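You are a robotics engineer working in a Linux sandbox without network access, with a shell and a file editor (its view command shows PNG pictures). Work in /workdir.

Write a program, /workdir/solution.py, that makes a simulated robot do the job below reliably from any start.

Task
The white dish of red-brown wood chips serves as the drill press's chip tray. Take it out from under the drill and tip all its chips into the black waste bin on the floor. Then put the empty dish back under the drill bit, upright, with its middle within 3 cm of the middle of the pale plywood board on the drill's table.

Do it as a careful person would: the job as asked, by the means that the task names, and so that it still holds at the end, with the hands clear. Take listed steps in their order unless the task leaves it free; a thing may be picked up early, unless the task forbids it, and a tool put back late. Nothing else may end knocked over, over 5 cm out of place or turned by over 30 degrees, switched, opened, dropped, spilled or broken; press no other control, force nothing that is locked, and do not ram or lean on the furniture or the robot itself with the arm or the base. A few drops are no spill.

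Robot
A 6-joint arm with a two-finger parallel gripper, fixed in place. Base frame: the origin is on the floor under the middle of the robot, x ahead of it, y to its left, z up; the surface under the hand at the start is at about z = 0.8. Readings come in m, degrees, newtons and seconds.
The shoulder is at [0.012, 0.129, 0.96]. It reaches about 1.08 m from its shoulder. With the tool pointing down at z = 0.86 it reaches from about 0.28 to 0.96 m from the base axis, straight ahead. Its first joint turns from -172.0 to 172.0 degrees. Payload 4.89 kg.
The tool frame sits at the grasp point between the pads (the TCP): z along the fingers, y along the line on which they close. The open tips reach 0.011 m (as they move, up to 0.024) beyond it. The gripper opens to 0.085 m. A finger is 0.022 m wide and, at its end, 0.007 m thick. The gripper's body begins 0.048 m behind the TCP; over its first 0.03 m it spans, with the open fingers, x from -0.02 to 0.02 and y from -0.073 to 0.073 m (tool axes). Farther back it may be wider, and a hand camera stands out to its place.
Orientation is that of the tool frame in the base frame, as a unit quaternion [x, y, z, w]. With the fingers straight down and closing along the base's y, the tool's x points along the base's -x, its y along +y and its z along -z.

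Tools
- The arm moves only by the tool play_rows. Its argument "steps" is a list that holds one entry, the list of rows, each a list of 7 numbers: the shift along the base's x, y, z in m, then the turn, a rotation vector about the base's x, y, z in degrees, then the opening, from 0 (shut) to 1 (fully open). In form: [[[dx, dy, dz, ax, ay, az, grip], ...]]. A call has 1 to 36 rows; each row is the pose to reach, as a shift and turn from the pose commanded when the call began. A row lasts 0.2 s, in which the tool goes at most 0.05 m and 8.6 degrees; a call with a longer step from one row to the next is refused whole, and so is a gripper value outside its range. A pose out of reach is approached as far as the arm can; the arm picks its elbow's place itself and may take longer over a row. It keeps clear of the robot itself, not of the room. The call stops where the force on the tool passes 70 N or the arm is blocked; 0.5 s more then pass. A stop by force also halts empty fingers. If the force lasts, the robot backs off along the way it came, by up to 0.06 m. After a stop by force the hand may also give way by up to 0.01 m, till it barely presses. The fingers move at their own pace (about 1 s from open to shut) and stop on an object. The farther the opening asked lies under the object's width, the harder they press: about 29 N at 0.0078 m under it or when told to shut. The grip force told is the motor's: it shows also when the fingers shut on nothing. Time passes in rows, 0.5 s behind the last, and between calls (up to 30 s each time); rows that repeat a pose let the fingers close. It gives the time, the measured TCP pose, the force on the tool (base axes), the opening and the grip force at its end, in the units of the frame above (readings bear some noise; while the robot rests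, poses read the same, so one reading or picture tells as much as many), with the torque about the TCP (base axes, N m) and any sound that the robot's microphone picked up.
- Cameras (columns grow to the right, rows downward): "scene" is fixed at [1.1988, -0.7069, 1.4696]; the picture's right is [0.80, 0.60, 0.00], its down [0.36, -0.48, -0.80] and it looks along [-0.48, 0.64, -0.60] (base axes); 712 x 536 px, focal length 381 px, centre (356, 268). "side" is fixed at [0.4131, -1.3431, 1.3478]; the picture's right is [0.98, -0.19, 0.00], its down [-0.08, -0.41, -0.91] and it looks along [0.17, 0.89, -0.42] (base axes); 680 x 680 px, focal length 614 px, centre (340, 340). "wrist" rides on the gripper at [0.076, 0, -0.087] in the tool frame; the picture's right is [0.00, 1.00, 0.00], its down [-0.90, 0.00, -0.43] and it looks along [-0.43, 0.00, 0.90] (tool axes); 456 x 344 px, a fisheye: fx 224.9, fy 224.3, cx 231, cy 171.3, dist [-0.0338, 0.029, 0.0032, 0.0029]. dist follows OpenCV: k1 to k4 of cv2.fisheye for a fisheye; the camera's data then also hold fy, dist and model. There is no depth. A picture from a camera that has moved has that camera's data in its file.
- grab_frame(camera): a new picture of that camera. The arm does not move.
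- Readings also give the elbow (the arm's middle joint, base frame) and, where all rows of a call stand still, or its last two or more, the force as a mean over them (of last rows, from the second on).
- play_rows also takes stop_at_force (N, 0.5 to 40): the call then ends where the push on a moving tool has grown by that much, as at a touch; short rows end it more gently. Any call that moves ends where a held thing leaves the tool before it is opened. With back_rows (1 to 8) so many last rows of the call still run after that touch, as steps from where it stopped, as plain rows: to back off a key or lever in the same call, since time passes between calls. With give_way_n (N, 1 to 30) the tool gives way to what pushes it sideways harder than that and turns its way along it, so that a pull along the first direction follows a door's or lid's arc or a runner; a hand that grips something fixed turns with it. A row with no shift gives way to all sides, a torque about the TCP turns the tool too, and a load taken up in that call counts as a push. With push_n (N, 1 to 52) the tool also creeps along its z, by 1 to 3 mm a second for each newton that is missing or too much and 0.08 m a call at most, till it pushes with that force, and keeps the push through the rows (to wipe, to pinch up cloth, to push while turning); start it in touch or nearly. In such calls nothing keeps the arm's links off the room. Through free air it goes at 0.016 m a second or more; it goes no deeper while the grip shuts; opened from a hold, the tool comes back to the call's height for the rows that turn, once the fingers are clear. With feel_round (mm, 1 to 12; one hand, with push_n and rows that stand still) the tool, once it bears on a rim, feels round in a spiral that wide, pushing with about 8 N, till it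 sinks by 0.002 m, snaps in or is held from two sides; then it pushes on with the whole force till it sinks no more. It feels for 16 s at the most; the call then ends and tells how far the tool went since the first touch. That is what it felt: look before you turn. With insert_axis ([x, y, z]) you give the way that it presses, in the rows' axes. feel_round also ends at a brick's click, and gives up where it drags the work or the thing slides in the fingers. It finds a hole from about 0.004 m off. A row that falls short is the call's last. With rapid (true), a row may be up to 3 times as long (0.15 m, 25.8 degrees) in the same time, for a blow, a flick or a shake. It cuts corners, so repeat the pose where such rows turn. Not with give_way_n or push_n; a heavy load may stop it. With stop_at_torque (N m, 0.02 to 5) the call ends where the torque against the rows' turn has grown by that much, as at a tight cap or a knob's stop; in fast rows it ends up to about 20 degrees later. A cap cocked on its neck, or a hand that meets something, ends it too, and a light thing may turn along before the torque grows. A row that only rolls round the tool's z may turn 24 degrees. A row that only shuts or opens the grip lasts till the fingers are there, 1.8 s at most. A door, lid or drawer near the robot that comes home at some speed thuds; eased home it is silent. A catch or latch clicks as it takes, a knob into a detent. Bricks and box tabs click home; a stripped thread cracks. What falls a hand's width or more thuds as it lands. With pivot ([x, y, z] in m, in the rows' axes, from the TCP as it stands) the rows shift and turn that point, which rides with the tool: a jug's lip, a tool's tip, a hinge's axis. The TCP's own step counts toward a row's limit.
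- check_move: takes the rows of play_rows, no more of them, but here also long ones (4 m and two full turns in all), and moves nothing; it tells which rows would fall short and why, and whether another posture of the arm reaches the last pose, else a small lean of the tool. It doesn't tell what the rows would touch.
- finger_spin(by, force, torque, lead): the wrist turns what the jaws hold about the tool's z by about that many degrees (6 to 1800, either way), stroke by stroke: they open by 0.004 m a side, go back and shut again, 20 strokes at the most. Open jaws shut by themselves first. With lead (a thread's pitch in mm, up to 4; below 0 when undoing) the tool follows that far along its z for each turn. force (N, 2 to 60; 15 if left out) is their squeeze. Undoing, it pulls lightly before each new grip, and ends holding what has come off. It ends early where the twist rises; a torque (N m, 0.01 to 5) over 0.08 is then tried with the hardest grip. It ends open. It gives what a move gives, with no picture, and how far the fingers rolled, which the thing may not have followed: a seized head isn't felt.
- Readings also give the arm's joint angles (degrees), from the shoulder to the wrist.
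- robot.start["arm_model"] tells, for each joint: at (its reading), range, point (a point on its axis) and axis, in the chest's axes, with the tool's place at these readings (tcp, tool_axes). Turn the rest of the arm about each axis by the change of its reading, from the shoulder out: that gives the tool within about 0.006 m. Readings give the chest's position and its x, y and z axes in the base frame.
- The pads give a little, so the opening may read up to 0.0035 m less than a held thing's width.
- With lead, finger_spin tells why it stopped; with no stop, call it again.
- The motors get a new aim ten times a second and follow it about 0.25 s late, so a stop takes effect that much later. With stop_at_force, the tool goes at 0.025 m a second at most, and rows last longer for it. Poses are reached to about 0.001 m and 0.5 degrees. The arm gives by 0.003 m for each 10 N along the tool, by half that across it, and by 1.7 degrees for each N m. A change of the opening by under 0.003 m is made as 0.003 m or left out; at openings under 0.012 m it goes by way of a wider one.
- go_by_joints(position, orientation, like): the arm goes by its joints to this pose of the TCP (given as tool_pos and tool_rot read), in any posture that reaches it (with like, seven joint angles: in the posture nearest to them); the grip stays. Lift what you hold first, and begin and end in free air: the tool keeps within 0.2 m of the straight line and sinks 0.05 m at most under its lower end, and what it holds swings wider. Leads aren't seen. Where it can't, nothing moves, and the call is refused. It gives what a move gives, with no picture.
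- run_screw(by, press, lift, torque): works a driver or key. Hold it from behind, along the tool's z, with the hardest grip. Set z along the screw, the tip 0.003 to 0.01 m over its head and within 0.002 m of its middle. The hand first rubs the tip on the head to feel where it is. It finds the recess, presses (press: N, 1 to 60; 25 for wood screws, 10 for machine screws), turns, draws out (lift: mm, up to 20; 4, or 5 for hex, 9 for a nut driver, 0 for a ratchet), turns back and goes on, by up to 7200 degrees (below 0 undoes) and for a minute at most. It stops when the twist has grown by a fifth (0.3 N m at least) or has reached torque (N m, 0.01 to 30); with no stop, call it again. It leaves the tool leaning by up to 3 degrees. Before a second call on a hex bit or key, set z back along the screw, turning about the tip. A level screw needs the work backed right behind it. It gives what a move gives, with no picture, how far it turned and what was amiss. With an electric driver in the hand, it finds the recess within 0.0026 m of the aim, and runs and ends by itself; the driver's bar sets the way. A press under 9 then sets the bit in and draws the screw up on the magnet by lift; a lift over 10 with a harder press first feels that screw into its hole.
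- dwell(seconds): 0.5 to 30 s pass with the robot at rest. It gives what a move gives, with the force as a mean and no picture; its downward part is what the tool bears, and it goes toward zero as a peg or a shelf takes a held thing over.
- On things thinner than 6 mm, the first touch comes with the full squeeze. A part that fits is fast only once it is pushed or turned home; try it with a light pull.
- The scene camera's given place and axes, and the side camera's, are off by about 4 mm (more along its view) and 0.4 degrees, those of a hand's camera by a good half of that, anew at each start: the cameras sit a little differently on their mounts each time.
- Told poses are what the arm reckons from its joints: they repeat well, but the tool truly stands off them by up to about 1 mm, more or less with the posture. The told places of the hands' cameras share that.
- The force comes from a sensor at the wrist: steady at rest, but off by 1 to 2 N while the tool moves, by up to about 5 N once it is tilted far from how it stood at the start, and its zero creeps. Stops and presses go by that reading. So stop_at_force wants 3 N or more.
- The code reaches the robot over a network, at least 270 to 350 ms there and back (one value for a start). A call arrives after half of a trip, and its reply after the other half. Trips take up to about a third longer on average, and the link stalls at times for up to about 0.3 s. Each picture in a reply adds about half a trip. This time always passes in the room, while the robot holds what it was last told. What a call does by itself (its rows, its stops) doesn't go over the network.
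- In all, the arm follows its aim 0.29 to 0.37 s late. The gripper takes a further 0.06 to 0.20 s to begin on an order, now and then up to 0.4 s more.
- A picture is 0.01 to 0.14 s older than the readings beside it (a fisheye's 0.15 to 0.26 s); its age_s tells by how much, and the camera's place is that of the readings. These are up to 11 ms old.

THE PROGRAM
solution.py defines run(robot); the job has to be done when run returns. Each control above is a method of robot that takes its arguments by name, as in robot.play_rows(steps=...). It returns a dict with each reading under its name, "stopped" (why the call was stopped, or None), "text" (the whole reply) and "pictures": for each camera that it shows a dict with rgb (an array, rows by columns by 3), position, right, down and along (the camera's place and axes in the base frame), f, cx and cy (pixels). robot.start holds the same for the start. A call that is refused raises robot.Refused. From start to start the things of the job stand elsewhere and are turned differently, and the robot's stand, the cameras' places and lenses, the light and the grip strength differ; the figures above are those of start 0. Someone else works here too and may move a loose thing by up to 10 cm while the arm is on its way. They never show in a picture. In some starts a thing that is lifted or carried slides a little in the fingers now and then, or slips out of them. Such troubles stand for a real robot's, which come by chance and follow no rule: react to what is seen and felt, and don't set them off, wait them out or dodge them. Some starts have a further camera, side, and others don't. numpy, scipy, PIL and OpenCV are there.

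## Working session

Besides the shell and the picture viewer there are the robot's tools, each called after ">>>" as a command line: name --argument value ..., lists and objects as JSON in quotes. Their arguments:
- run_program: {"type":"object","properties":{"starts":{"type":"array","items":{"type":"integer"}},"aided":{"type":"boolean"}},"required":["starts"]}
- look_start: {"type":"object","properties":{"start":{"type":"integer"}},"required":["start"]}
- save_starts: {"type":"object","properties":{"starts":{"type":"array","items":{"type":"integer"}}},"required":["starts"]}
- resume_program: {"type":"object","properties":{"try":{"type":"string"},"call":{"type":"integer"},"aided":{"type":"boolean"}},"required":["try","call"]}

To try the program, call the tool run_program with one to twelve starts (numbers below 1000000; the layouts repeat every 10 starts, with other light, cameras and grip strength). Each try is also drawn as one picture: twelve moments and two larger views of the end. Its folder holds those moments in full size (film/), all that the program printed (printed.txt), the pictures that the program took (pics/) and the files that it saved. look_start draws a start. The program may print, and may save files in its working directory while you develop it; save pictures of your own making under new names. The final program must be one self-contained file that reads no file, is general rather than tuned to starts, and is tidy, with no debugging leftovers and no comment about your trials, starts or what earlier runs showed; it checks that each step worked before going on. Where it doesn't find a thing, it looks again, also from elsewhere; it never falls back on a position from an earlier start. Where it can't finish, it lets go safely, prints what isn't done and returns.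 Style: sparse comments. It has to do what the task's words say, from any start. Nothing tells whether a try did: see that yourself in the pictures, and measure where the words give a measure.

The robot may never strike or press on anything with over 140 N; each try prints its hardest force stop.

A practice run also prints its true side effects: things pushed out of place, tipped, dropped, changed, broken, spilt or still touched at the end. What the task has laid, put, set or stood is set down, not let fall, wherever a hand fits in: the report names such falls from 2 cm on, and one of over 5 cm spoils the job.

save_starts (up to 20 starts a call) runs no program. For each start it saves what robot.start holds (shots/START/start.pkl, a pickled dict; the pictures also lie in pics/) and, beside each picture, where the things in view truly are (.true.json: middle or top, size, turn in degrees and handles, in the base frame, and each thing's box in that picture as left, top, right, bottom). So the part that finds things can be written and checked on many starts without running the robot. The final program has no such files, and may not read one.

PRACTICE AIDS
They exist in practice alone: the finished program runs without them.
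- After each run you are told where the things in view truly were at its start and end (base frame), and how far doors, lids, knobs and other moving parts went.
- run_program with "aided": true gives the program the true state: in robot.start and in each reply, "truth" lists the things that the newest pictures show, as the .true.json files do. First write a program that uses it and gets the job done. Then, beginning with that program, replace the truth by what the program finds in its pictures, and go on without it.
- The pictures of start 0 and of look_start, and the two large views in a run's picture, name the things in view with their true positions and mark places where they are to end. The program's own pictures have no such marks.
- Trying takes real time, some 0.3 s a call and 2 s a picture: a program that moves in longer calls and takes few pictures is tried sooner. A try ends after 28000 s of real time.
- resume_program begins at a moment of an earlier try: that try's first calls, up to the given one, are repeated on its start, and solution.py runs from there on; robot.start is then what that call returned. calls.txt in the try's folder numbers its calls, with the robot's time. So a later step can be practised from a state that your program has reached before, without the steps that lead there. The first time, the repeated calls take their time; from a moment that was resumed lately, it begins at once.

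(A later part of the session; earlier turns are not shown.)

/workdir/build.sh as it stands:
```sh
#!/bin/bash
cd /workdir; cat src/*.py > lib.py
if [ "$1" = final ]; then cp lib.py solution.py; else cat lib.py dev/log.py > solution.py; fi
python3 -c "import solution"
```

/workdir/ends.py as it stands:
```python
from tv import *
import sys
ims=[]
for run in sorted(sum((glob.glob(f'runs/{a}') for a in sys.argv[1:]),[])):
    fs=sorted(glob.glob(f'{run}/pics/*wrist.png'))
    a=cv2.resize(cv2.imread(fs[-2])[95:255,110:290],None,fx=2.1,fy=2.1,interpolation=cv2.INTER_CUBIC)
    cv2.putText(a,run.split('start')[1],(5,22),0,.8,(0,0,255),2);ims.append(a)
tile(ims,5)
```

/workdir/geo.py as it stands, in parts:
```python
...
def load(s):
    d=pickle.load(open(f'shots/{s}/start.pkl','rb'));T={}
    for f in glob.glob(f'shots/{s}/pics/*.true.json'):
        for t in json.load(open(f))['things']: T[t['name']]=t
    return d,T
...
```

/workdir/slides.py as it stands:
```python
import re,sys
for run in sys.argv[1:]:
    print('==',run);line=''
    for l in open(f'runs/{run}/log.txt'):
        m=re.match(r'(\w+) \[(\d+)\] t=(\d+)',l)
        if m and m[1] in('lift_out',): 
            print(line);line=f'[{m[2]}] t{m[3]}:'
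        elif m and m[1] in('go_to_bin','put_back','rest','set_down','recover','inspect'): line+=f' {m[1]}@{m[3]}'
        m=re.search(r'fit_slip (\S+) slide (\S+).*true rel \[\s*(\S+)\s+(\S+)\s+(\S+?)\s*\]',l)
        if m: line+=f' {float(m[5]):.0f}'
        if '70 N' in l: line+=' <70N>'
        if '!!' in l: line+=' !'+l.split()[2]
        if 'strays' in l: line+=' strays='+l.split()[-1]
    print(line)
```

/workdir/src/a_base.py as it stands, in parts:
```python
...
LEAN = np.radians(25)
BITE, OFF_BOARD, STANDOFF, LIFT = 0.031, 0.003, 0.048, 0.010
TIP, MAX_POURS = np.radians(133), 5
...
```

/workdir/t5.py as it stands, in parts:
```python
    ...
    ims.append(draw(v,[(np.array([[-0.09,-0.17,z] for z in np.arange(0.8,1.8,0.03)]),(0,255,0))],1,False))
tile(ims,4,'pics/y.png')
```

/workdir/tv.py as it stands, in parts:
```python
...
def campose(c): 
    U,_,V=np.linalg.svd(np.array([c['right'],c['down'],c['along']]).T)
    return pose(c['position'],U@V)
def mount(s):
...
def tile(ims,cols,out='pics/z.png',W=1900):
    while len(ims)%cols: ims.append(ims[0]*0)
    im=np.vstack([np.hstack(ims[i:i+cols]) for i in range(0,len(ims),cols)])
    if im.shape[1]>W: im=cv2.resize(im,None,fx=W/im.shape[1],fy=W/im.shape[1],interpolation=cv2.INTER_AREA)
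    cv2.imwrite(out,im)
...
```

>>> run_program --starts '[201,101,208,204]' --aided true

```text
start 201: the program ran to its end; ended at 254 s after 112 calls; force stops 0; side effects: none; picture: runs/035_start201/film.png
truly, at the start (base frame, m): oil dish middle [0.021, 0.698, 0.999], turned 0.0 degrees; waste bin middle [0.836, 0.269, 0.175], turned -111.0 degrees; plywood backer board top [0.05, 0.726, 0.982], turned 0.0 degrees; drill press switch middle [0.043, 0.667, 1.332], turned to -25.0 degrees (shut -25.0, open 25.0); quill lock lever middle [-0.026, 0.739, 1.28], turned to 70.0 degrees (shut 0.0, open 70.0); drill quill middle [0.05, 0.75, 1.289], slid to 0.0 (shut 0.0, open 0.06); drill chuck middle [0.05, 0.75, 1.181], turned to 0.0 degrees (shut 0.0, open 360.0); plywood board middle [0.051, 0.726, 0.978], turned 0.0 degrees; grip mat middle [0.065, 0.735, 0.972], its own corners [[-0.14, 0.602, 0.972], [0.261, 0.602, 0.972], [0.273, 0.81, 0.972], [-0.14, 0.9, 0.972]], 100% lying open; feed handle middle [0.156, 0.8, 1.327], turned to 0.0 degrees (shut 0.0, open 170.0); drill press table middle [0.056, 0.745, 0.954], slid to 0.0 (shut 0.0, open 0.04)
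truly, at the end (base frame, m): oil dish middle [0.054, 0.727, 0.999], turned 44.0 degrees; waste bin middle [0.836, 0.269, 0.175], turned -111.0 degrees; plywood backer board top [0.05, 0.726, 0.982], turned 0.0 degrees; drill chuck middle [0.05, 0.75, 1.181], turned to 0.0 degrees (shut 0.0, open 360.0); drill press switch middle [0.043, 0.667, 1.332], turned to -25.0 degrees (shut -25.0, open 25.0); quill lock lever middle [-0.026, 0.739, 1.28], turned to 70.0 degrees (shut 0.0, open 70.0); drill quill middle [0.05, 0.75, 1.289], slid to 0.0 (shut 0.0, open 0.06); plywood board middle [0.051, 0.726, 0.977], turned 0.0 degrees; grip mat middle [0.065, 0.735, 0.972], its own corners [[-0.14, 0.602, 0.972], [0.261, 0.602, 0.972], [0.273, 0.81, 0.972], [-0.14, 0.9, 0.972]], 100% lying open; drill press table middle [0.056, 0.745, 0.954], slid to 0.0 (shut 0.0, open 0.04); feed handle middle [0.156, 0.8, 1.327], turned to 0.0 degrees (shut 0.0, open 170.0)
truly, parts that move: drill press switch turns from -25 (shut) to 25 (open) degrees: -25 at the start, -25 to -25 on the way, -25 at the end; quill lock lever turns from 0 (shut) to 70 (open) degrees: 70 at the start, 70 to 70 on the way, 70 at the end; drill quill slides from 0 (shut) to 60 (open) mm: 0 at the start, 0 to 0 on the way, 0 at the end; drill chuck turns from 0 (shut) to 360 (open) degrees: 0 at the start, 0 to 0 on the way, 0 at the end; feed handle turns from 0 (shut) to 170 (open) degrees: 0 at the start, 0 to 0 on the way, 0 at the end; drill press table slides from 0 (shut) to 40 (open) mm: 0 at the start, 0 to 0 on the way, 0 at the end; table crank turns from 0 (shut) to 1800 (open) degrees: 0 at the start, 0 to 0 on the way, 0 at the end; support roller turns from 0 (shut) to 360 (open) degrees: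 -0 at the start, -0 to -0 on the way, -0 at the end
   [110] strays_seen 0
END t=254 calls 112

start 101: the program ran to its end; ended at 556 s after 255 calls; force stops 0; side effects: none; picture: runs/035_start101/film.png
truly, at the start (base frame, m): oil dish middle [0.021, 0.698, 0.999], turned 0.0 degrees; waste bin middle [0.836, 0.269, 0.175], turned -111.0 degrees; plywood backer board top [0.05, 0.726, 0.982], turned 0.0 degrees; drill press switch middle [0.043, 0.667, 1.332], turned to -25.0 degrees (shut -25.0, open 25.0); quill lock lever middle [-0.026, 0.739, 1.28], turned to 70.0 degrees (shut 0.0, open 70.0); drill quill middle [0.05, 0.75, 1.289], slid to 0.0 (shut 0.0, open 0.06); drill chuck middle [0.05, 0.75, 1.181], turned to 0.0 degrees (shut 0.0, open 360.0); feed handle middle [0.156, 0.8, 1.327], turned to 0.0 degrees (shut 0.0, open 170.0); plywood board middle [0.051, 0.726, 0.978], turned 0.0 degrees; grip mat middle [0.065, 0.735, 0.972], its own corners [[-0.14, 0.602, 0.972], [0.261, 0.602, 0.972], [0.273, 0.81, 0.972], [-0.14, 0.9, 0.972]], 100% lying open
truly, at the end (base frame, m): oil dish middle [0.052, 0.73, 0.999], turned 102.0 degrees; waste bin middle [0.836, 0.269, 0.175], turned -111.0 degrees; plywood backer board top [0.05, 0.726, 0.982], turned 0.0 degrees; drill chuck middle [0.05, 0.75, 1.181], turned to 0.0 degrees (shut 0.0, open 360.0); drill press switch middle [0.043, 0.667, 1.332], turned to -25.0 degrees (shut -25.0, open 25.0); quill lock lever middle [-0.026, 0.739, 1.28], turned to 70.0 degrees (shut 0.0, open 70.0); drill quill middle [0.05, 0.75, 1.289], slid to 0.0 (shut 0.0, open 0.06); plywood board middle [0.052, 0.726, 0.978], turned 0.0 degrees; grip mat middle [0.065, 0.735,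 0.972], its own corners [[-0.14, 0.602, 0.972], [0.261, 0.602, 0.972], [0.273, 0.81, 0.972], [-0.14, 0.9, 0.972]], 100% lying open; drill press table middle [0.056, 0.745, 0.954], slid to 0.0 (shut 0.0, open 0.04); feed handle middle [0.156, 0.8, 1.327], turned to 0.0 degrees (shut 0.0, open 170.0)
truly, parts that move: drill press switch turns from -25 (shut) to 25 (open) degrees: -25 at the start, -25 to -25 on the way, -25 at the end; quill lock lever turns from 0 (shut) to 70 (open) degrees: 70 at the start, 70 to 70 on the way, 70 at the end; drill quill slides from 0 (shut) to 60 (open) mm: 0 at the start, 0 to 0 on the way, 0 at the end; drill chuck turns from 0 (shut) to 360 (open) degrees: 0 at the start, 0 to 0 on the way, 0 at the end; feed handle turns from 0 (shut) to 170 (open) degrees: 0 at the start, 0 to 0 on the way, 0 at the end; drill press table slides from 0 (shut) to 40 (open) mm: 0 at the start, 0 to 0 on the way, 0 at the end; table crank turns from 0 (shut) to 1800 (open) degrees: 0 at the start, 0 to 0.1 on the way, 0.1 at the end; support roller turns from 0 (shut) to 360 (open) degrees: -0 at the start, -0 to -0 on the way, -0 at the end
   [130] strays_seen 3
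   [253] strays_seen 0
END t=555 calls 255

start 208: the program ran to its end; ended at 424 s after 184 calls; force stops 0; side effects: none; picture: runs/035_start208/film.png
truly, at the start (base frame, m): oil dish middle [0.473, 0.692, 0.999], turned -81.0 degrees; waste bin middle [0.834, -0.124, 0.175], turned -118.0 degrees; plywood backer board top [0.478, 0.69, 0.982], turned -45.0 degrees; drill press switch middle [0.431, 0.653, 1.332], turned to -25.0 degrees (shut -25.0, open 25.0); drill quill middle [0.495, 0.707, 1.289], slid to 0.0 (shut 0.0, open 0.06); quill lock lever middle [0.434, 0.753, 1.28], turned to 70.0 degrees (shut 0.0, open 70.0); drill chuck middle [0.495, 0.707, 1.181], turned to 0.0 degrees (shut 0.0, open 360.0)
truly, at the end (base frame, m): oil dish middle [0.481, 0.694, 0.999], turned 10.0 degrees; waste bin middle [0.834, -0.124, 0.175], turned -118.0 degrees; plywood backer board top [0.479, 0.691, 0.982], turned -45.0 degrees; drill chuck middle [0.495, 0.707, 1.181], turned to 0.0 degrees (shut 0.0, open 360.0); drill press switch middle [0.431, 0.653, 1.332], turned to -25.0 degrees (shut -25.0, open 25.0); quill lock lever middle [0.434, 0.753, 1.28], turned to 70.0 degrees (shut 0.0, open 70.0); drill quill middle [0.495, 0.707, 1.289], slid to 0.0 (shut 0.0, open 0.06); plywood board middle [0.479, 0.69, 0.978], turned -45.0 degrees; grip mat middle [0.495, 0.686, 0.972], its own corners [[0.256, 0.737, 0.972], [0.54, 0.454, 0.972], [0.696, 0.592, 0.972], [0.467, 0.948, 0.972]], 100% lying open; drill press table middle [0.496, 0.699, 0.954], slid to 0.0 (shut 0.0, open 0.04); feed handle middle [0.605, 0.667, 1.327], turned to 0.0 degrees (shut 0.0, open 170.0)
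truly, parts that move: drill press switch turns from -25 (shut) to 25 (open) degrees: -25 at the start, -25 to -25 on the way, -25 at the end; drill quill slides from 0 (shut) to 60 (open) mm: 0 at the start, 0 to 0 on the way, 0 at the end; quill lock lever turns from 0 (shut) to 70 (open) degrees: 70 at the start, 70 to 70 on the way, 70 at the end; drill chuck turns from 0 (shut) to 360 (open) degrees: 0 at the start, 0 to 0 on the way, 0 at the end; feed handle turns from 0 (shut) to 170 (open) degrees: 0 at the start, 0 to 0 on the way, 0 at the end; drill press table slides from 0 (shut) to 40 (open) mm: 0 at the start, 0 to 0 on the way, 0 at the end; table crank turns from 0 (shut) to 1800 (open) degrees: 0 at the start, 0 to 0.1 on the way, 0.1 at the end; support roller turns from 0 (shut) to 360 (open) degrees: -0 at the start, -0 to -0 on the way, -0 at the end
   [109] strays_seen 4
   [182] strays_seen 0
END t=423 calls 184

start 204: the program ran to its end; ended at 231 s after 102 calls; force stops 0; side effects: none; picture: runs/035_start204/film.png
truly, at the start (base frame, m): oil dish middle [0.615, 0.442, 0.999], turned 133.0 degrees; waste bin middle [0.621, -0.387, 0.175], turned 123.0 degrees; plywood backer board top [0.62, 0.478, 0.982], turned -45.0 degrees; drill press switch middle [0.572, 0.441, 1.332], turned to -25.0 degrees (shut -25.0, open 25.0); drill chuck middle [0.636, 0.495, 1.181], turned to 0.0 degrees (shut 0.0, open 360.0); drill quill middle [0.636, 0.495, 1.289], slid to 0.0 (shut 0.0, open 0.06); quill lock lever middle [0.575, 0.54, 1.28], turned to 70.0 degrees (shut 0.0, open 70.0); feed handle middle [0.747, 0.455, 1.327], turned to 0.0 degrees (shut 0.0, open 170.0); plywood board middle [0.62, 0.477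, 0.978], turned -45.0 degrees; grip mat middle [0.636, 0.473, 0.972], its own corners [[0.397, 0.525, 0.972], [0.681, 0.241, 0.972], [0.837, 0.38, 0.972], [0.608, 0.735, 0.972]], 100% lying open
truly, at the end (base frame, m): oil dish middle [0.622, 0.48, 0.999], turned 179.0 degrees; waste bin middle [0.621, -0.387, 0.175], turned 123.0 degrees; plywood backer board top [0.619, 0.478, 0.982], turned -45.0 degrees; drill chuck middle [0.636, 0.495, 1.181], turned to 0.0 degrees (shut 0.0, open 360.0); drill press switch middle [0.572, 0.441, 1.332], turned to -25.0 degrees (shut -25.0, open 25.0); quill lock lever middle [0.575, 0.54, 1.28], turned to 70.0 degrees (shut 0.0, open 70.0); drill quill middle [0.636, 0.495, 1.289], slid to 0.0 (shut 0.0, open 0.06); plywood board middle [0.62, 0.477, 0.978], turned -45.0 degrees; grip mat middle [0.636, 0.473, 0.972], its own corners [[0.397, 0.525, 0.972], [0.681, 0.241, 0.972], [0.837, 0.38, 0.972], [0.608, 0.735, 0.972]], 100% lying open; drill press table middle [0.637, 0.487, 0.954], slid to 0.0 (shut 0.0, open 0.04); feed handle middle [0.747, 0.455, 1.327], turned to 0.0 degrees (shut 0.0, open 170.0)
truly, parts that move: drill press switch turns from -25 (shut) to 25 (open) degrees: -25 at the start, -25 to -25 on the way, -25 at the end; drill chuck turns from 0 (shut) to 360 (open) degrees: 0 at the start, 0 to 0 on the way, 0 at the end; drill quill slides from 0 (shut) to 60 (open) mm: 0 at the start, 0 to 0 on the way, 0 at the end; quill lock lever turns from 0 (shut) to 70 (open) degrees: 70 at the start, 70 to 70 on the way, 70 at the end; feed handle turns from 0 (shut) to 170 (open) degrees: 0 at the start, 0 to 0 on the way, 0 at the end; drill press table slides from 0 (shut) to 40 (open) mm: 0 at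 the start, 0 to 0 on the way, 0 at the end; support roller turns from 0 (shut) to 360 (open) degrees: -0 at the start, -0 to -0 on the way, -0 at the end; table crank turns from 0 (shut) to 1800 (open) degrees: 0 at the start, 0 to 0 on the way, 0 at the end
   [100] strays_seen 0
END t=230 calls 102
```

```bash
cd /workdir && for r in runs/02[0-8]*/log.txt runs/03[05]*/log.txt; do echo $r $(grep "fit_board" $r | sed -n 2p | grep -o "err .*") $(grep fit_mount $r| cut -d' ' -f6-); done | grep err; python3 slides.py 035_start201 035_start101 035_start208 035_start204 | cut -c1-200; for r in runs/035*; do echo $r; grep "call .* open 0.009.* 1.0[01]" $r/log.txt | cut -c1-140; done
```

```text
runs/020_start13/log.txt err [ 7.4 -0.2 0.2] [-1.875 1. 1.625]
runs/020_start16/log.txt err [ 1.6 1.2 -2.2] [-2.875 -1.75 -1.125]
runs/020_start17/log.txt err [ 2.1 4.1 -2.8] [ 2.125 0.75 -2.5 ]
runs/020_start19/log.txt err [ 3.3 2.6 -1.4] [-1.5 1.375 -2.375]
runs/020_start21/log.txt err [-0.4 2.2 -1.8] [-0.5 0.25 -0.375]
runs/023_start22/log.txt err [ 1.4 2.6 -0.6] [-0.875 -2.875 -0.125]
runs/023_start26/log.txt err [ 1.7 -0.9 -2.2] [-0.375 0.5 -4.875]
runs/024_start20/log.txt err [ 2.8 3.2 -0.8] [ 0.875 0.375 -0.75 ]
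runs/026_start101/log.txt err [2.6 4.3 1.4] [-2. -0.125 -0.375]
runs/028_start101/log.txt err [2.5 4.5 1.2] [-2. -0.125 -0.375]
runs/030_start201/log.txt err [ 3.7 2. -2.6] [ 1.25 0.375 -2.25 ]
runs/035_start101/log.txt err [2.5 4.6 1.3] [-2. -0.125 -0.375]
runs/035_start201/log.txt err [ 3.7 2.1 -2.6] [ 1.25 0.375 -2.25 ]
runs/035_start204/log.txt err [ 1. 2.8 -0.1] [ 0. -0.875 -0.625]
runs/035_start208/log.txt err [ 2.6 1.5 -0.7] [-0.75 1.75 0. ]
== 035_start201
 28
[17] t33: 28 29 go_to_bin@40 29 !Regrip rest@44 32 set_down@48 28
[37] t71: 28 go_to_bin@75 29 28 29 29 36 !Regrip rest@118 35 46 set_down@128 27
[71] t153: 28 go_to_bin@158 28 28 28 28 28 28 put_back@215 28 28 28 28 28 28 set_down@243 inspect@250 strays=0
== 035_start101
 32
[17] t32: 32 31 go_to_bin@39 40 !Regrip rest@43 41 set_down@47 29
[36] t68: 29 go_to_bin@72 29 29 30 30 31 34 !Regrip rest@116 33 33 set_down@126 31
[72] t154: 30 go_to_bin@158 32 32 33 33 35 48 put_back@214 48 !Regrip rest@218 47 48 set_down@227 30
[112] t253: 30 put_back@257 30 30 30 30 30 set_down@282 inspect@290 strays=3 31
[137] t302: 31 32 go_to_bin@311 32 33 32 36 42 !Regrip rest@330 42 42 set_down@340 30
[168] t365: 30 go_to_bin@370 38 !Regrip rest@373 45 set_down@377 29
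[187] t401: 31 go_to_bin@405 30 30 30 34 !Regrip rest@420 40 39 set_down@430 29
[212] t451: 29 go_to_bin@455 30 29 30 31 30 30 30 put_back@516 30 29 30 30 30 29 set_down@544 inspect@552 strays=0
== 035_start208
 29
[16] t29: 29 29 go_to_bin@37 29 28 28 29 29 28 28 28 !Regrip rest@87 28 28 set_down@98 27
[58] t138: 28 go_to_bin@142 28 28 28 28 28 28 28 28 28 28 put_back@213 29 28 28 28 29 28 28 28 set_down@248 inspect@256 strays=4 30
[116] t270: 30 31 go_to_bin@279 30 30 33 40 !Regrip rest@295 40 40 set_down@303 28
[143] t324: 28 go_to_bin@328 28 28 29 28 28 put_back@377 29 28 28 28 29 28 28 28 set_down@413 inspect@420 strays=0
== 035_start204
 31
[16] t29: 38 !Regrip rest@33 38 set_down@35 31
[31] t56: 31 31 go_to_bin@63 32 31 31 31 31 37 !Regrip rest@106 37 40 set_down@116 28
[67] t141: 28 go_to_bin@145 28 27 28 28 put_back@190 28 28 28 28 28 28 set_down@219 inspect@227 strays=0
runs/035_start101
      call 15 open 0.009 -> w 0.0084 F [-1.3, -1.5, 0.4] T [0.22, -0.09, -0.02] g 0 at [0.0232 0.6515 1.013 ] 
      call 135 open 0.009 -> w 0.0099 F [-1.8, -1.3, -0.3] T [0.27, -0.22, -0.06] g 0 at [0.0546 0.6847 1.012 ] 
runs/035_start201
      call 15 open 0.009 -> w 0.0083 F [1.5, 0.8, 0.7] T [-0.11, 0.2, 0.17] g 1 at [0.0227 0.6491 1.0087] 
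runs/035_start204
      call 14 open 0.009 -> w 0.0088 F [0.6, 0.5, 1.1] T [-0.02, -0.1, -0.03] g 0 at [0.5792 0.4078 1.0111] 
      call 29 open 0.009 -> w 0.0104 F [0.6, 0.1, 0.6] T [0.05, -0.08, -0.01] g 1 at [0.5774 0.4075 1.0112] 
runs/035_start208
      call 14 open 0.009 -> w 0.0083 F [1.5, 1.2, 0.2] T [-0.06, 0.11, 0.06] g 0 at [0.4387 0.6581 1.01  ] 
      call 114 open 0.009 -> w 0.0100 F [1.8, -0.2, 0.6] T [0.03, 0.17, 0.04] g 1 at [0.4353 0.6846 1.0108] 
```

```bash
cd /workdir && sed -i 's/0.031, 0.003, 0.048, 0.010/0.031, 0.0035, 0.048, 0.010/' src/a_base.py && ./build.sh final && cp solution.py solution_v3.py && grep -n "^BITE" solution.py
```

```text
20:BITE, OFF_BOARD, STANDOFF, LIFT = 0.031, 0.0035, 0.048, 0.010
```

>>> run_program --starts '[310,311,312,313,314,315,316,317,318,319]'

```text
start 310: the program ran to its end; ended at 278 s after 122 calls; force stops 0; side effects: none; picture: runs/036_start310/film.png
truly, at the start (base frame, m): oil dish middle [0.564, 0.591, 0.999], turned -45.0 degrees; waste bin middle [0.758, -0.218, 0.175], turned -62.0 degrees; plywood backer board top [0.619, 0.478, 0.982], turned -45.0 degrees; drill press switch middle [0.572, 0.441, 1.332], turned to -25.0 degrees (shut -25.0, open 25.0); quill lock lever middle [0.575, 0.54, 1.28], turned to 70.0 degrees (shut 0.0, open 70.0)
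truly, at the end (base frame, m): oil dish middle [0.622, 0.48, 0.999], turned 10.0 degrees; waste bin middle [0.758, -0.218, 0.175], turned -62.0 degrees; plywood backer board top [0.619, 0.478, 0.982], turned -45.0 degrees; drill chuck middle [0.636, 0.495, 1.181], turned to 0.0 degrees (shut 0.0, open 360.0); drill press switch middle [0.572, 0.441, 1.332], turned to -25.0 degrees (shut -25.0, open 25.0); quill lock lever middle [0.575, 0.54, 1.28], turned to 70.0 degrees (shut 0.0, open 70.0); drill quill middle [0.636, 0.495, 1.289], slid to 0.0 (shut 0.0, open 0.06); plywood board middle [0.62, 0.477, 0.978], turned -45.0 degrees; grip mat middle [0.636, 0.473, 0.972], its own corners [[0.397, 0.525, 0.972], [0.681, 0.241, 0.972], [0.837, 0.38, 0.972], [0.608, 0.735, 0.972]], 100% lying open; drill press table middle [0.637, 0.487, 0.954], slid to 0.0 (shut 0.0, open 0.04); feed handle middle [0.747, 0.455, 1.327], turned to 0.0 degrees (shut 0.0, open 170.0)
truly, parts that move: drill press switch turns from -25 (shut) to 25 (open) degrees: -25 at the start, -25 to -25 on the way, -25 at the end; quill lock lever turns from 0 (shut) to 70 (open) degrees: 70 at the start, 70 to 70 on the way, 70 at the end; drill quill slides from 0 (shut) to 60 (open) mm: 0 at the start, 0 to 0 on the way, 0 at the end; drill chuck turns from 0 (shut) to 360 (open) degrees: 0 at the start, 0 to 0 on the way, 0 at the end; feed handle turns from 0 (shut) to 170 (open) degrees: 0 at the start, 0 to 0 on the way, 0 at the end; drill press table slides from 0 (shut) to 40 (open) mm: 0 at the start, 0 to 0 on the way, 0 at the end; table crank turns from 0 (shut) to 1800 (open) degrees: 0 at the start, 0 to 0 on the way, 0 at the end; support roller turns from 0 (shut) to 360 (open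) degrees: -0 at the start, -0 to -0 on the way, -0 at the end

start 311: the program ran to its end; ended at 317 s after 142 calls; force stops 0; side effects: none; picture: runs/036_start311/film.png
truly, at the start (base frame, m): oil dish middle [0.021, 0.698, 0.999], turned 0.0 degrees; waste bin middle [0.836, 0.269, 0.175], turned -111.0 degrees; plywood backer board top [0.05, 0.726, 0.982], turned 0.0 degrees
truly, at the end (base frame, m): oil dish middle [0.048, 0.728, 0.999], turned 55.0 degrees; waste bin middle [0.836, 0.269, 0.175], turned -111.0 degrees; plywood backer board top [0.05, 0.727, 0.982], turned 0.0 degrees; drill chuck middle [0.05, 0.75, 1.181], turned to 0.0 degrees (shut 0.0, open 360.0); drill press switch middle [0.043, 0.667, 1.332], turned to -25.0 degrees (shut -25.0, open 25.0); quill lock lever middle [-0.026, 0.739, 1.28], turned to 70.0 degrees (shut 0.0, open 70.0); drill quill middle [0.05, 0.75, 1.289], slid to 0.0 (shut 0.0, open 0.06); plywood board middle [0.051, 0.726, 0.978], turned 0.0 degrees; grip mat middle [0.065, 0.735, 0.972], its own corners [[-0.14, 0.602, 0.972], [0.261, 0.602, 0.972], [0.273, 0.81, 0.972], [-0.14, 0.9, 0.972]], 100% lying open; drill press table middle [0.056, 0.745, 0.954], slid to 0.0 (shut 0.0, open 0.04); feed handle middle [0.156, 0.8, 1.327], turned to 0.0 degrees (shut 0.0, open 170.0)
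truly, parts that move: drill press switch turns from -25 (shut) to 25 (open) degrees: -25 at the start, -25 to -25 on the way, -25 at the end; drill quill slides from 0 (shut) to 60 (open) mm: 0 at the start, 0 to 0 on the way, 0 at the end; drill chuck turns from 0 (shut) to 360 (open) degrees: 0 at the start, 0 to 0 on the way, 0 at the end; feed handle turns from 0 (shut) to 170 (open) degrees: 0 at the start, 0 to 0 on the way, 0 at the end; quill lock lever turns from 0 (shut) to 70 (open) degrees: 70 at the start, 70 to 70 on the way, 70 at the end; drill press table slides from 0 (shut) to 40 (open) mm: 0 at the start, 0 to 0 on the way, 0 at the end; table crank turns from 0 (shut) to 1800 (open) degrees: 0 at the start, 0 to 0 on the way, 0 at the end; support roller turns from 0 (shut) to 360 (open) degrees: -0 at the start, -0 to -0 on the way, -0 at the end

start 312: the program ran to its end; ended at 204 s after 80 calls; force stops 0; side effects: none; picture: runs/036_start312/film.png
truly, at the start (base frame, m): oil dish middle [0.768, 0.447, 0.999], turned 52.0 degrees; waste bin middle [0.81, -0.181, 0.175], turned -146.0 degrees; plywood backer board top [0.726, 0.514, 0.982], turned -45.0 degrees
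truly, at the end (base frame, m): oil dish middle [0.731, 0.515, 0.999], turned 97.0 degrees; waste bin middle [0.81, -0.181, 0.175], turned -146.0 degrees; plywood backer board top [0.726, 0.515, 0.982], turned -45.0 degrees; drill press switch middle [0.678, 0.477, 1.332], turned to -25.0 degrees (shut -25.0, open 25.0); quill lock lever middle [0.681, 0.576, 1.28], turned to 70.0 degrees (shut 0.0, open 70.0); drill chuck middle [0.742, 0.531, 1.181], turned to 0.0 degrees (shut 0.0, open 360.0); drill quill middle [0.742, 0.531, 1.289], slid to 0.0 (shut 0.0, open 0.06); plywood board middle [0.727, 0.514, 0.978], turned -45.0 degrees; feed handle middle [0.853, 0.491, 1.327], turned to 0.0 degrees (shut 0.0, open 170.0); grip mat middle [0.743, 0.509, 0.972], its own corners [[0.503, 0.56, 0.972], [0.787, 0.277, 0.972], [0.943, 0.415, 0.972], [0.714, 0.771, 0.972]], 100% lying open; drill press table middle [0.743, 0.522, 0.954], slid to 0.0 (shut 0.0, open 0.04)
truly, parts that move: drill press switch turns from -25 (shut) to 25 (open) degrees: -25 at the start, -25 to -25 on the way, -25 at the end; drill quill slides from 0 (shut) to 60 (open) mm: 0 at the start, 0 to 0 on the way, 0 at the end; quill lock lever turns from 0 (shut) to 70 (open) degrees: 70 at the start, 70 to 70 on the way, 70 at the end; drill chuck turns from 0 (shut) to 360 (open) degrees: 0 at the start, 0 to 0 on the way, 0 at the end; feed handle turns from 0 (shut) to 170 (open) degrees: 0 at the start, 0 to 0 on the way, 0 at the end; drill press table slides from 0 (shut) to 40 (open) mm: 0 at the start, 0 to 0 on the way, 0 at the end; support roller turns from 0 (shut) to 360 (open) degrees: -0 at the start, -0 to -0 on the way, -0 at the end; table crank turns from 0 (shut) to 1800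 (open) degrees: 0 at the start, 0 to 0 on the way, 0 at the end
Not done: chips are left in the dish, and the dish isn't back on the middle of the board: the hand can't get to the dish.

start 313: the program ran to its end; ended at 250 s after 105 calls; force stops 0; side effects: none; picture: runs/036_start313/film.png
truly, at the start (base frame, m): oil dish middle [0.68, 0.572, 0.999], turned -102.0 degrees; waste bin middle [0.734, -0.341, 0.175], turned -66.0 degrees; plywood backer board top [0.725, 0.514, 0.982], turned -45.0 degrees; drill press switch middle [0.678, 0.477, 1.332], turned to -25.0 degrees (shut -25.0, open 25.0); quill lock lever middle [0.681, 0.576, 1.28], turned to 70.0 degrees (shut 0.0, open 70.0)
truly, at the end (base frame, m): oil dish middle [0.727, 0.516, 0.999], turned -54.0 degrees; waste bin middle [0.734, -0.341, 0.175], turned -66.0 degrees; plywood backer board top [0.726, 0.513, 0.982], turned -45.0 degrees; drill chuck middle [0.742, 0.531, 1.181], turned to 0.0 degrees (shut 0.0, open 360.0); drill press switch middle [0.678, 0.477, 1.332], turned to -25.0 degrees (shut -25.0, open 25.0); quill lock lever middle [0.681, 0.576, 1.28], turned to 70.0 degrees (shut 0.0, open 70.0); drill quill middle [0.742, 0.531, 1.289], slid to 0.0 (shut 0.0, open 0.06); plywood board middle [0.726, 0.512, 0.978], turned -45.0 degrees; grip mat middle [0.742, 0.509, 0.972], its own corners [[0.503, 0.56, 0.972], [0.787, 0.277, 0.972], [0.943, 0.415, 0.972], [0.714, 0.771, 0.972]], 100% lying open; drill press table middle [0.743, 0.522, 0.954], slid to 0.0 (shut 0.0, open 0.04); feed handle middle [0.853, 0.491, 1.327], turned to 0.0 degrees (shut 0.0, open 170.0)
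truly, parts that move: drill press switch turns from -25 (shut) to 25 (open) degrees: -25 at the start, -25 to -25 on the way, -25 at the end; quill lock lever turns from 0 (shut) to 70 (open) degrees: 70 at the start, 70 to 70 on the way, 70 at the end; drill chuck turns from 0 (shut) to 360 (open) degrees: 0 at the start, 0 to 0 on the way, 0 at the end; drill quill slides from 0 (shut) to 60 (open) mm: 0 at the start, 0 to 0 on the way, 0 at the end; feed handle turns from 0 (shut) to 170 (open) degrees: 0 at the start, 0 to 0 on the way, 0 at the end; drill press table slides from 0 (shut) to 40 (open) mm: 0 at the start, 0 to 0 on the way, 0 at the end; table crank turns from 0 (shut) to 1800 (open) degrees: 0 at the start, 0 to 0 on the way, 0 at the end; support roller turns from 0 (shut) to 360 (open) degrees: -0 at the start, -0 to -0 on the way, -0 at the end

start 314: the program ran to its end; ended at 198 s after 85 calls; force stops 0; side effects: none; picture: runs/036_start314/film.png
truly, at the start (base frame, m): oil dish middle [0.615, 0.442, 0.999], turned 133.0 degrees; waste bin middle [0.621, -0.387, 0.175], turned 123.0 degrees; plywood backer board top [0.62, 0.478, 0.982], turned -45.0 degrees; drill press switch middle [0.572, 0.441, 1.332], turned to -25.0 degrees (shut -25.0, open 25.0); quill lock lever middle [0.575, 0.54, 1.28], turned to 70.0 degrees (shut 0.0, open 70.0); drill chuck middle [0.636, 0.495, 1.181], turned to 0.0 degrees (shut 0.0, open 360.0); drill quill middle [0.636, 0.495, 1.289], slid to 0.0 (shut 0.0, open 0.06); plywood board middle [0.62, 0.477, 0.978], turned -45.0 degrees; grip mat middle [0.636, 0.473, 0.972], its own corners [[0.397, 0.525, 0.972], [0.681, 0.241, 0.972], [0.837, 0.38, 0.972], [0.608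, 0.735, 0.972]], 100% lying open; feed handle middle [0.747, 0.455, 1.327], turned to 0.0 degrees (shut 0.0, open 170.0); drill press table middle [0.637, 0.487, 0.954], slid to 0.0 (shut 0.0, open 0.04)
truly, at the end (base frame, m): oil dish middle [0.622, 0.475, 0.999], turned 177.0 degrees; waste bin middle [0.621, -0.387, 0.175], turned 123.0 degrees; plywood backer board top [0.62, 0.478, 0.982], turned -45.0 degrees; drill chuck middle [0.636, 0.495, 1.181], turned to 0.0 degrees (shut 0.0, open 360.0); drill press switch middle [0.572, 0.441, 1.332], turned to -25.0 degrees (shut -25.0, open 25.0); quill lock lever middle [0.575, 0.54, 1.28], turned to 70.0 degrees (shut 0.0, open 70.0); drill quill middle [0.636, 0.495, 1.289], slid to 0.0 (shut 0.0, open 0.06); plywood board middle [0.621, 0.477, 0.978], turned -45.0 degrees; grip mat middle [0.637, 0.473, 0.972], its own corners [[0.397, 0.525, 0.972], [0.681, 0.241, 0.972], [0.837, 0.38, 0.972], [0.608, 0.735, 0.972]], 100% lying open; drill press table middle [0.637, 0.487, 0.954], slid to 0.0 (shut 0.0, open 0.04); feed handle middle [0.747, 0.455, 1.327], turned to 0.0 degrees (shut 0.0, open 170.0)
truly, parts that move: drill press switch turns from -25 (shut) to 25 (open) degrees: -25 at the start, -25 to -25 on the way, -25 at the end; quill lock lever turns from 0 (shut) to 70 (open) degrees: 70 at the start, 70 to 70 on the way, 70 at the end; drill chuck turns from 0 (shut) to 360 (open) degrees: 0 at the start, 0 to 0 on the way, 0 at the end; drill quill slides from 0 (shut) to 60 (open) mm: 0 at the start, 0 to 0 on the way, 0 at the end; feed handle turns from 0 (shut) to 170 (open) degrees: 0 at the start, 0 to 0 on the way, 0 at the end; drill press table slides from 0 (shut) to 40 (open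) mm: 0 at the start, 0 to 0 on the way, 0 at the end; support roller turns from 0 (shut) to 360 (open) degrees: -0 at the start, -0 to -0 on the way, -0 at the end; table crank turns from 0 (shut) to 1800 (open) degrees: 0 at the start, 0 to 0 on the way, 0 at the end

start 315: the program ran to its end; ended at 197 s after 83 calls; force stops 0; side effects: none; picture: runs/036_start315/film.png
truly, at the start (base frame, m): oil dish middle [0.644, 0.639, 0.999], turned 64.0 degrees; waste bin middle [0.762, -0.106, 0.175], turned -102.0 degrees; plywood backer board top [0.69, 0.549, 0.982], turned -45.0 degrees; drill press switch middle [0.643, 0.512, 1.332], turned to -25.0 degrees (shut -25.0, open 25.0); quill lock lever middle [0.646, 0.611, 1.28], turned to 70.0 degrees (shut 0.0, open 70.0); drill quill middle [0.707, 0.566, 1.289], slid to 0.0 (shut 0.0, open 0.06); drill chuck middle [0.707, 0.566, 1.181], turned to 0.0 degrees (shut 0.0, open 360.0)
truly, at the end (base frame, m): oil dish middle [0.694, 0.552, 0.999], turned 108.0 degrees; waste bin middle [0.762, -0.106, 0.175], turned -102.0 degrees; plywood backer board top [0.69, 0.548, 0.982], turned -45.0 degrees; drill chuck middle [0.707, 0.566, 1.181], turned to 0.0 degrees (shut 0.0, open 360.0); drill press switch middle [0.643, 0.512, 1.332], turned to -25.0 degrees (shut -25.0, open 25.0); quill lock lever middle [0.646, 0.611, 1.28], turned to 70.0 degrees (shut 0.0, open 70.0); drill quill middle [0.707, 0.566, 1.289], slid to 0.0 (shut 0.0, open 0.06); plywood board middle [0.691, 0.547, 0.978], turned -45.0 degrees; grip mat middle [0.707, 0.544, 0.972], its own corners [[0.468, 0.595, 0.972], [0.752, 0.312, 0.972], [0.908, 0.45, 0.972], [0.679, 0.806, 0.972]], 100% lying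 open; drill press table middle [0.708, 0.557, 0.954], slid to 0.0 (shut 0.0, open 0.04); feed handle middle [0.817, 0.526, 1.327], turned to 0.0 degrees (shut 0.0, open 170.0)
truly, parts that move: drill press switch turns from -25 (shut) to 25 (open) degrees: -25 at the start, -25 to -25 on the way, -25 at the end; quill lock lever turns from 0 (shut) to 70 (open) degrees: 70 at the start, 70 to 70 on the way, 70 at the end; drill quill slides from 0 (shut) to 60 (open) mm: 0 at the start, 0 to 0 on the way, 0 at the end; drill chuck turns from 0 (shut) to 360 (open) degrees: 0 at the start, 0 to 0 on the way, 0 at the end; feed handle turns from 0 (shut) to 170 (open) degrees: 0 at the start, 0 to 0 on the way, 0 at the end; drill press table slides from 0 (shut) to 40 (open) mm: 0 at the start, 0 to 0 on the way, 0 at the end; table crank turns from 0 (shut) to 1800 (open) degrees: 0 at the start, 0 to 0 on the way, 0 at the end; support roller turns from 0 (shut) to 360 (open) degrees: -0 at the start, -0 to -0 on the way, -0 at the end

start 316: the program ran to its end; ended at 303 s after 125 calls; force stops 0; side effects: none; picture: runs/036_start316/film.png
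truly, at the start (base frame, m): oil dish middle [0.702, 0.475, 0.999], turned -84.0 degrees; waste bin middle [0.61, -0.323, 0.175], turned -5.0 degrees; plywood backer board top [0.655, 0.514, 0.982], turned -45.0 degrees
truly, at the end (base frame, m): oil dish middle [0.659, 0.515, 0.999], turned -7.0 degrees; waste bin middle [0.61, -0.323, 0.175], turned -5.0 degrees; plywood backer board top [0.659, 0.517, 0.982], turned -46.0 degrees; drill chuck middle [0.672, 0.531, 1.181], turned to 0.0 degrees (shut 0.0, open 360.0); drill press switch middle [0.608, 0.477, 1.332], turned to -25.0 degrees (shut -25.0, open 25.0); quill lock lever middle [0.61, 0.576, 1.28], turned to 70.0 degrees (shut 0.0, open 70.0); drill quill middle [0.672, 0.531, 1.289], slid to 0.0 (shut 0.0, open 0.06); plywood board middle [0.66, 0.516, 0.978], turned -46.0 degrees; grip mat middle [0.672, 0.509, 0.972], its own corners [[0.433, 0.561, 0.972], [0.717, 0.277, 0.972], [0.873, 0.416, 0.972], [0.644, 0.771, 0.972]], 100% lying open; drill press table middle [0.672, 0.522, 0.954], slid to 0.0 (shut 0.0, open 0.04); feed handle middle [0.782, 0.491, 1.327], turned to 0.0 degrees (shut 0.0, open 170.0)
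truly, parts that move: drill press switch turns from -25 (shut) to 25 (open) degrees: -25 at the start, -25 to -25 on the way, -25 at the end; quill lock lever turns from 0 (shut) to 70 (open) degrees: 70 at the start, 70 to 70 on the way, 70 at the end; drill quill slides from 0 (shut) to 60 (open) mm: 0 at the start, 0 to 0 on the way, 0 at the end; drill chuck turns from 0 (shut) to 360 (open) degrees: 0 at the start, 0 to 0 on the way, 0 at the end; feed handle turns from 0 (shut) to 170 (open) degrees: 0 at the start, 0 to 0 on the way, 0 at the end; drill press table slides from 0 (shut) to 40 (open) mm: 0 at the start, 0 to 0 on the way, 0 at the end; support roller turns from 0 (shut) to 360 (open) degrees: -0 at the start, -0 to -0 on the way, -0 at the end; table crank turns from 0 (shut) to 1800 (open) degrees: 0 at the start, 0 to 0.1 on the way, 0.1 at the end

start 317: the program ran to its end; ended at 204 s after 85 calls; force stops 0; side effects: none; picture: runs/036_start317/film.png
truly, at the start (base frame, m): oil dish middle [0.654, 0.568, 0.999], turned -135.0 degrees; waste bin middle [0.665, -0.124, 0.175], turned 160.0 degrees; plywood backer board top [0.69, 0.478, 0.982], turned -45.0 degrees
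truly, at the end (base frame, m): oil dish middle [0.698, 0.487, 0.999], turned -87.0 degrees; waste bin middle [0.665, -0.124, 0.175], turned 160.0 degrees; plywood backer board top [0.689, 0.478, 0.982], turned -45.0 degrees; drill chuck middle [0.707, 0.495, 1.181], turned to 0.0 degrees (shut 0.0, open 360.0); drill press switch middle [0.643, 0.441, 1.332], turned to -25.0 degrees (shut -25.0, open 25.0); quill lock lever middle [0.645, 0.541, 1.28], turned to 70.0 degrees (shut 0.0, open 70.0); drill quill middle [0.707, 0.495, 1.289], slid to 0.0 (shut 0.0, open 0.06); plywood board middle [0.69, 0.477, 0.978], turned -45.0 degrees; grip mat middle [0.707, 0.474, 0.972], its own corners [[0.468, 0.525, 0.972], [0.752, 0.241, 0.972], [0.907, 0.38, 0.972], [0.679, 0.736, 0.972]], 100% lying open; drill press table middle [0.708, 0.487, 0.954], slid to 0.0 (shut 0.0, open 0.04); feed handle middle [0.817, 0.456, 1.327], turned to 0.0 degrees (shut 0.0, open 170.0)
truly, parts that move: drill press switch turns from -25 (shut) to 25 (open) degrees: -25 at the start, -25 to -25 on the way, -25 at the end; quill lock lever turns from 0 (shut) to 70 (open) degrees: 70 at the start, 70 to 70 on the way, 70 at the end; drill chuck turns from 0 (shut) to 360 (open) degrees: 0 at the start, 0 to 0 on the way, 0 at the end; drill quill slides from 0 (shut) to 60 (open) mm: 0 at the start, 0 to 0 on the way, 0 at the end; feed handle turns from 0 (shut) to 170 (open) degrees: 0 at the start, 0 to 0 on the way, 0 at the end; drill press table slides from 0 (shut) to 40 (open) mm: 0 at the start, 0 to 0 on the way, 0 at the end; table crank turns from 0 (shut) to 1800 (open) degrees: 0 at the start, 0 to 0 on the way, 0 at the end; support roller turns from 0 (shut) to 360 (open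) degrees: -0 at the start, -0 to -0 on the way, -0 at the end

start 318: the program ran to its end; ended at 354 s after 153 calls; force stops 0; side effects: none; picture: runs/036_start318/film.png
truly, at the start (base frame, m): oil dish middle [0.473, 0.692, 0.999], turned -81.0 degrees; waste bin middle [0.834, -0.124, 0.175], turned -118.0 degrees; plywood backer board top [0.478, 0.69, 0.982], turned -45.0 degrees; drill press switch middle [0.431, 0.653, 1.332], turned to -25.0 degrees (shut -25.0, open 25.0)
truly, at the end (base frame, m): oil dish middle [0.483, 0.691, 0.999], turned -55.0 degrees; waste bin middle [0.834, -0.124, 0.175], turned -118.0 degrees; plywood backer board top [0.478, 0.691, 0.982], turned -45.0 degrees; drill chuck middle [0.495, 0.707, 1.181], turned to 0.0 degrees (shut 0.0, open 360.0); drill press switch middle [0.431, 0.653, 1.332], turned to -25.0 degrees (shut -25.0, open 25.0); quill lock lever middle [0.433, 0.753, 1.28], turned to 70.0 degrees (shut 0.0, open 70.0); drill quill middle [0.495, 0.707, 1.289], slid to 0.0 (shut 0.0, open 0.06); plywood board middle [0.479, 0.69, 0.978], turned -45.0 degrees; grip mat middle [0.495, 0.686, 0.972], its own corners [[0.256, 0.737, 0.972], [0.539, 0.454, 0.972], [0.695, 0.592, 0.972], [0.466, 0.948, 0.972]], 100% lying open; drill press table middle [0.495, 0.699, 0.954], slid to 0.0 (shut 0.0, open 0.04); feed handle middle [0.605, 0.668, 1.327], turned to 0.0 degrees (shut 0.0, open 170.0)
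truly, parts that move: drill press switch turns from -25 (shut) to 25 (open) degrees: -25 at the start, -25 to -25 on the way, -25 at the end; drill chuck turns from 0 (shut) to 360 (open) degrees: 0 at the start, 0 to 0 on the way, 0 at the end; quill lock lever turns from 0 (shut) to 70 (open) degrees: 70 at the start, 70 to 70 on the way, 70 at the end; drill quill slides from 0 (shut) to 60 (open) mm: 0 at the start, 0 to 0 on the way, 0 at the end; feed handle turns from 0 (shut) to 170 (open) degrees: 0 at the start, 0 to 0 on the way, 0 at the end; drill press table slides from 0 (shut) to 40 (open) mm: 0 at the start, 0 to 0 on the way, 0 at the end; table crank turns from 0 (shut) to 1800 (open) degrees: 0 at the start, 0 to 0 on the way, 0 at the end; support roller turns from 0 (shut) to 360 (open) degrees: -0 at the start, -0 to -0 on the way, -0 at the end

start 319: the program ran to its end; ended at 270 s after 115 calls; force stops 0; side effects: none; picture: runs/036_start319/film.png
truly, at the start (base frame, m): oil dish middle [0.745, 0.486, 0.999], turned -30.0 degrees; waste bin middle [0.868, -0.471, 0.175], turned -89.0 degrees; plywood backer board top [0.761, 0.478, 0.982], turned -45.0 degrees
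truly, at the end (base frame, m): oil dish middle [0.761, 0.494, 0.999], turned 16.0 degrees; waste bin middle [0.868, -0.471, 0.175], turned -89.0 degrees; plywood backer board top [0.762, 0.479, 0.982], turned -45.0 degrees; drill chuck middle [0.778, 0.495, 1.181], turned to 0.0 degrees (shut 0.0, open 360.0); drill press switch middle [0.714, 0.441, 1.332], turned to -25.0 degrees (shut -25.0, open 25.0); quill lock lever middle [0.716, 0.54, 1.28], turned to 70.0 degrees (shut 0.0, open 70.0); drill quill middle [0.778, 0.495, 1.289], slid to 0.0 (shut 0.0, open 0.06); plywood board middle [0.763, 0.478, 0.978], turned -45.0 degrees; grip mat middle [0.778, 0.474, 0.972], its own corners [[0.539, 0.525, 0.972], [0.823, 0.242, 0.972], [0.979, 0.38, 0.972], [0.75, 0.736, 0.972]], 100% lying open; drill press table middle [0.779, 0.487, 0.954], slid to 0.0 (shut 0.0, open 0.04); feed handle middle [0.888, 0.455, 1.327], turned to 0.0 degrees (shut 0.0, open 170.0)
truly, parts that move: drill press switch turns from -25 (shut) to 25 (open) degrees: -25 at the start, -25 to -25 on the way, -25 at the end; quill lock lever turns from 0 (shut) to 70 (open) degrees: 70 at the start, 70 to 70 on the way, 70 at the end; drill chuck turns from 0 (shut) to 360 (open) degrees: 0 at the start, 0 to 0 on the way, 0 at the end; drill quill slides from 0 (shut) to 60 (open) mm: 0 at the start, 0 to 0 on the way, 0 at the end; feed handle turns from 0 (shut) to 170 (open) degrees: 0 at the start, 0 to 0 on the way, 0 at the end; drill press table slides from 0 (shut) to 40 (open) mm: 0 at the start, 0 to 0 on the way, 0 at the end; table crank turns from 0 (shut) to 1800 (open) degrees: 0 at the start, 0 to 0 on the way, 0 at the end; support roller turns from 0 (shut) to 360 (open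) degrees: -0 at the start, -0 to -0 on the way, -0 at the end
```

```bash
cd /workdir; python3 ends.py '036_*'; tail -14 runs/036_start312/calls.txt | paste - - -; python3 - <<'E'
from tv import *
fs=sorted(glob.glob('runs/036_start312/pics/*wrist.png'))[-6:]
ims=[]
for f in fs:
    a=cv2.resize(cv2.imread(f)[60:300,60:340],None,fx=2.2,fy=2.2,interpolation=cv2.INTER_CUBIC);c=json.load(open(f[:-4]+'.json'));cv2.putText(a,f.split('/')[-1][:3]+str(np.round(c['position'],3)),(5,18),0,.6,(0,0,255),2);ims.append(a)
tile(ims,3,'pics/y.png')
E
```

```text
67 174.8 s play_rows	68 175.2 s grab_frame	69 178.9 s play_rows
70 179.4 s grab_frame	71 183.1 s play_rows	72 183.4 s grab_frame
73 188.0 s play_rows	74 191.4 s play_rows	75 192.9 s play_rows
76 195.8 s play_rows	77 196.2 s grab_frame	78 199.4 s play_rows
79 199.9 s grab_frame	80 204.2 s play_rows	
```

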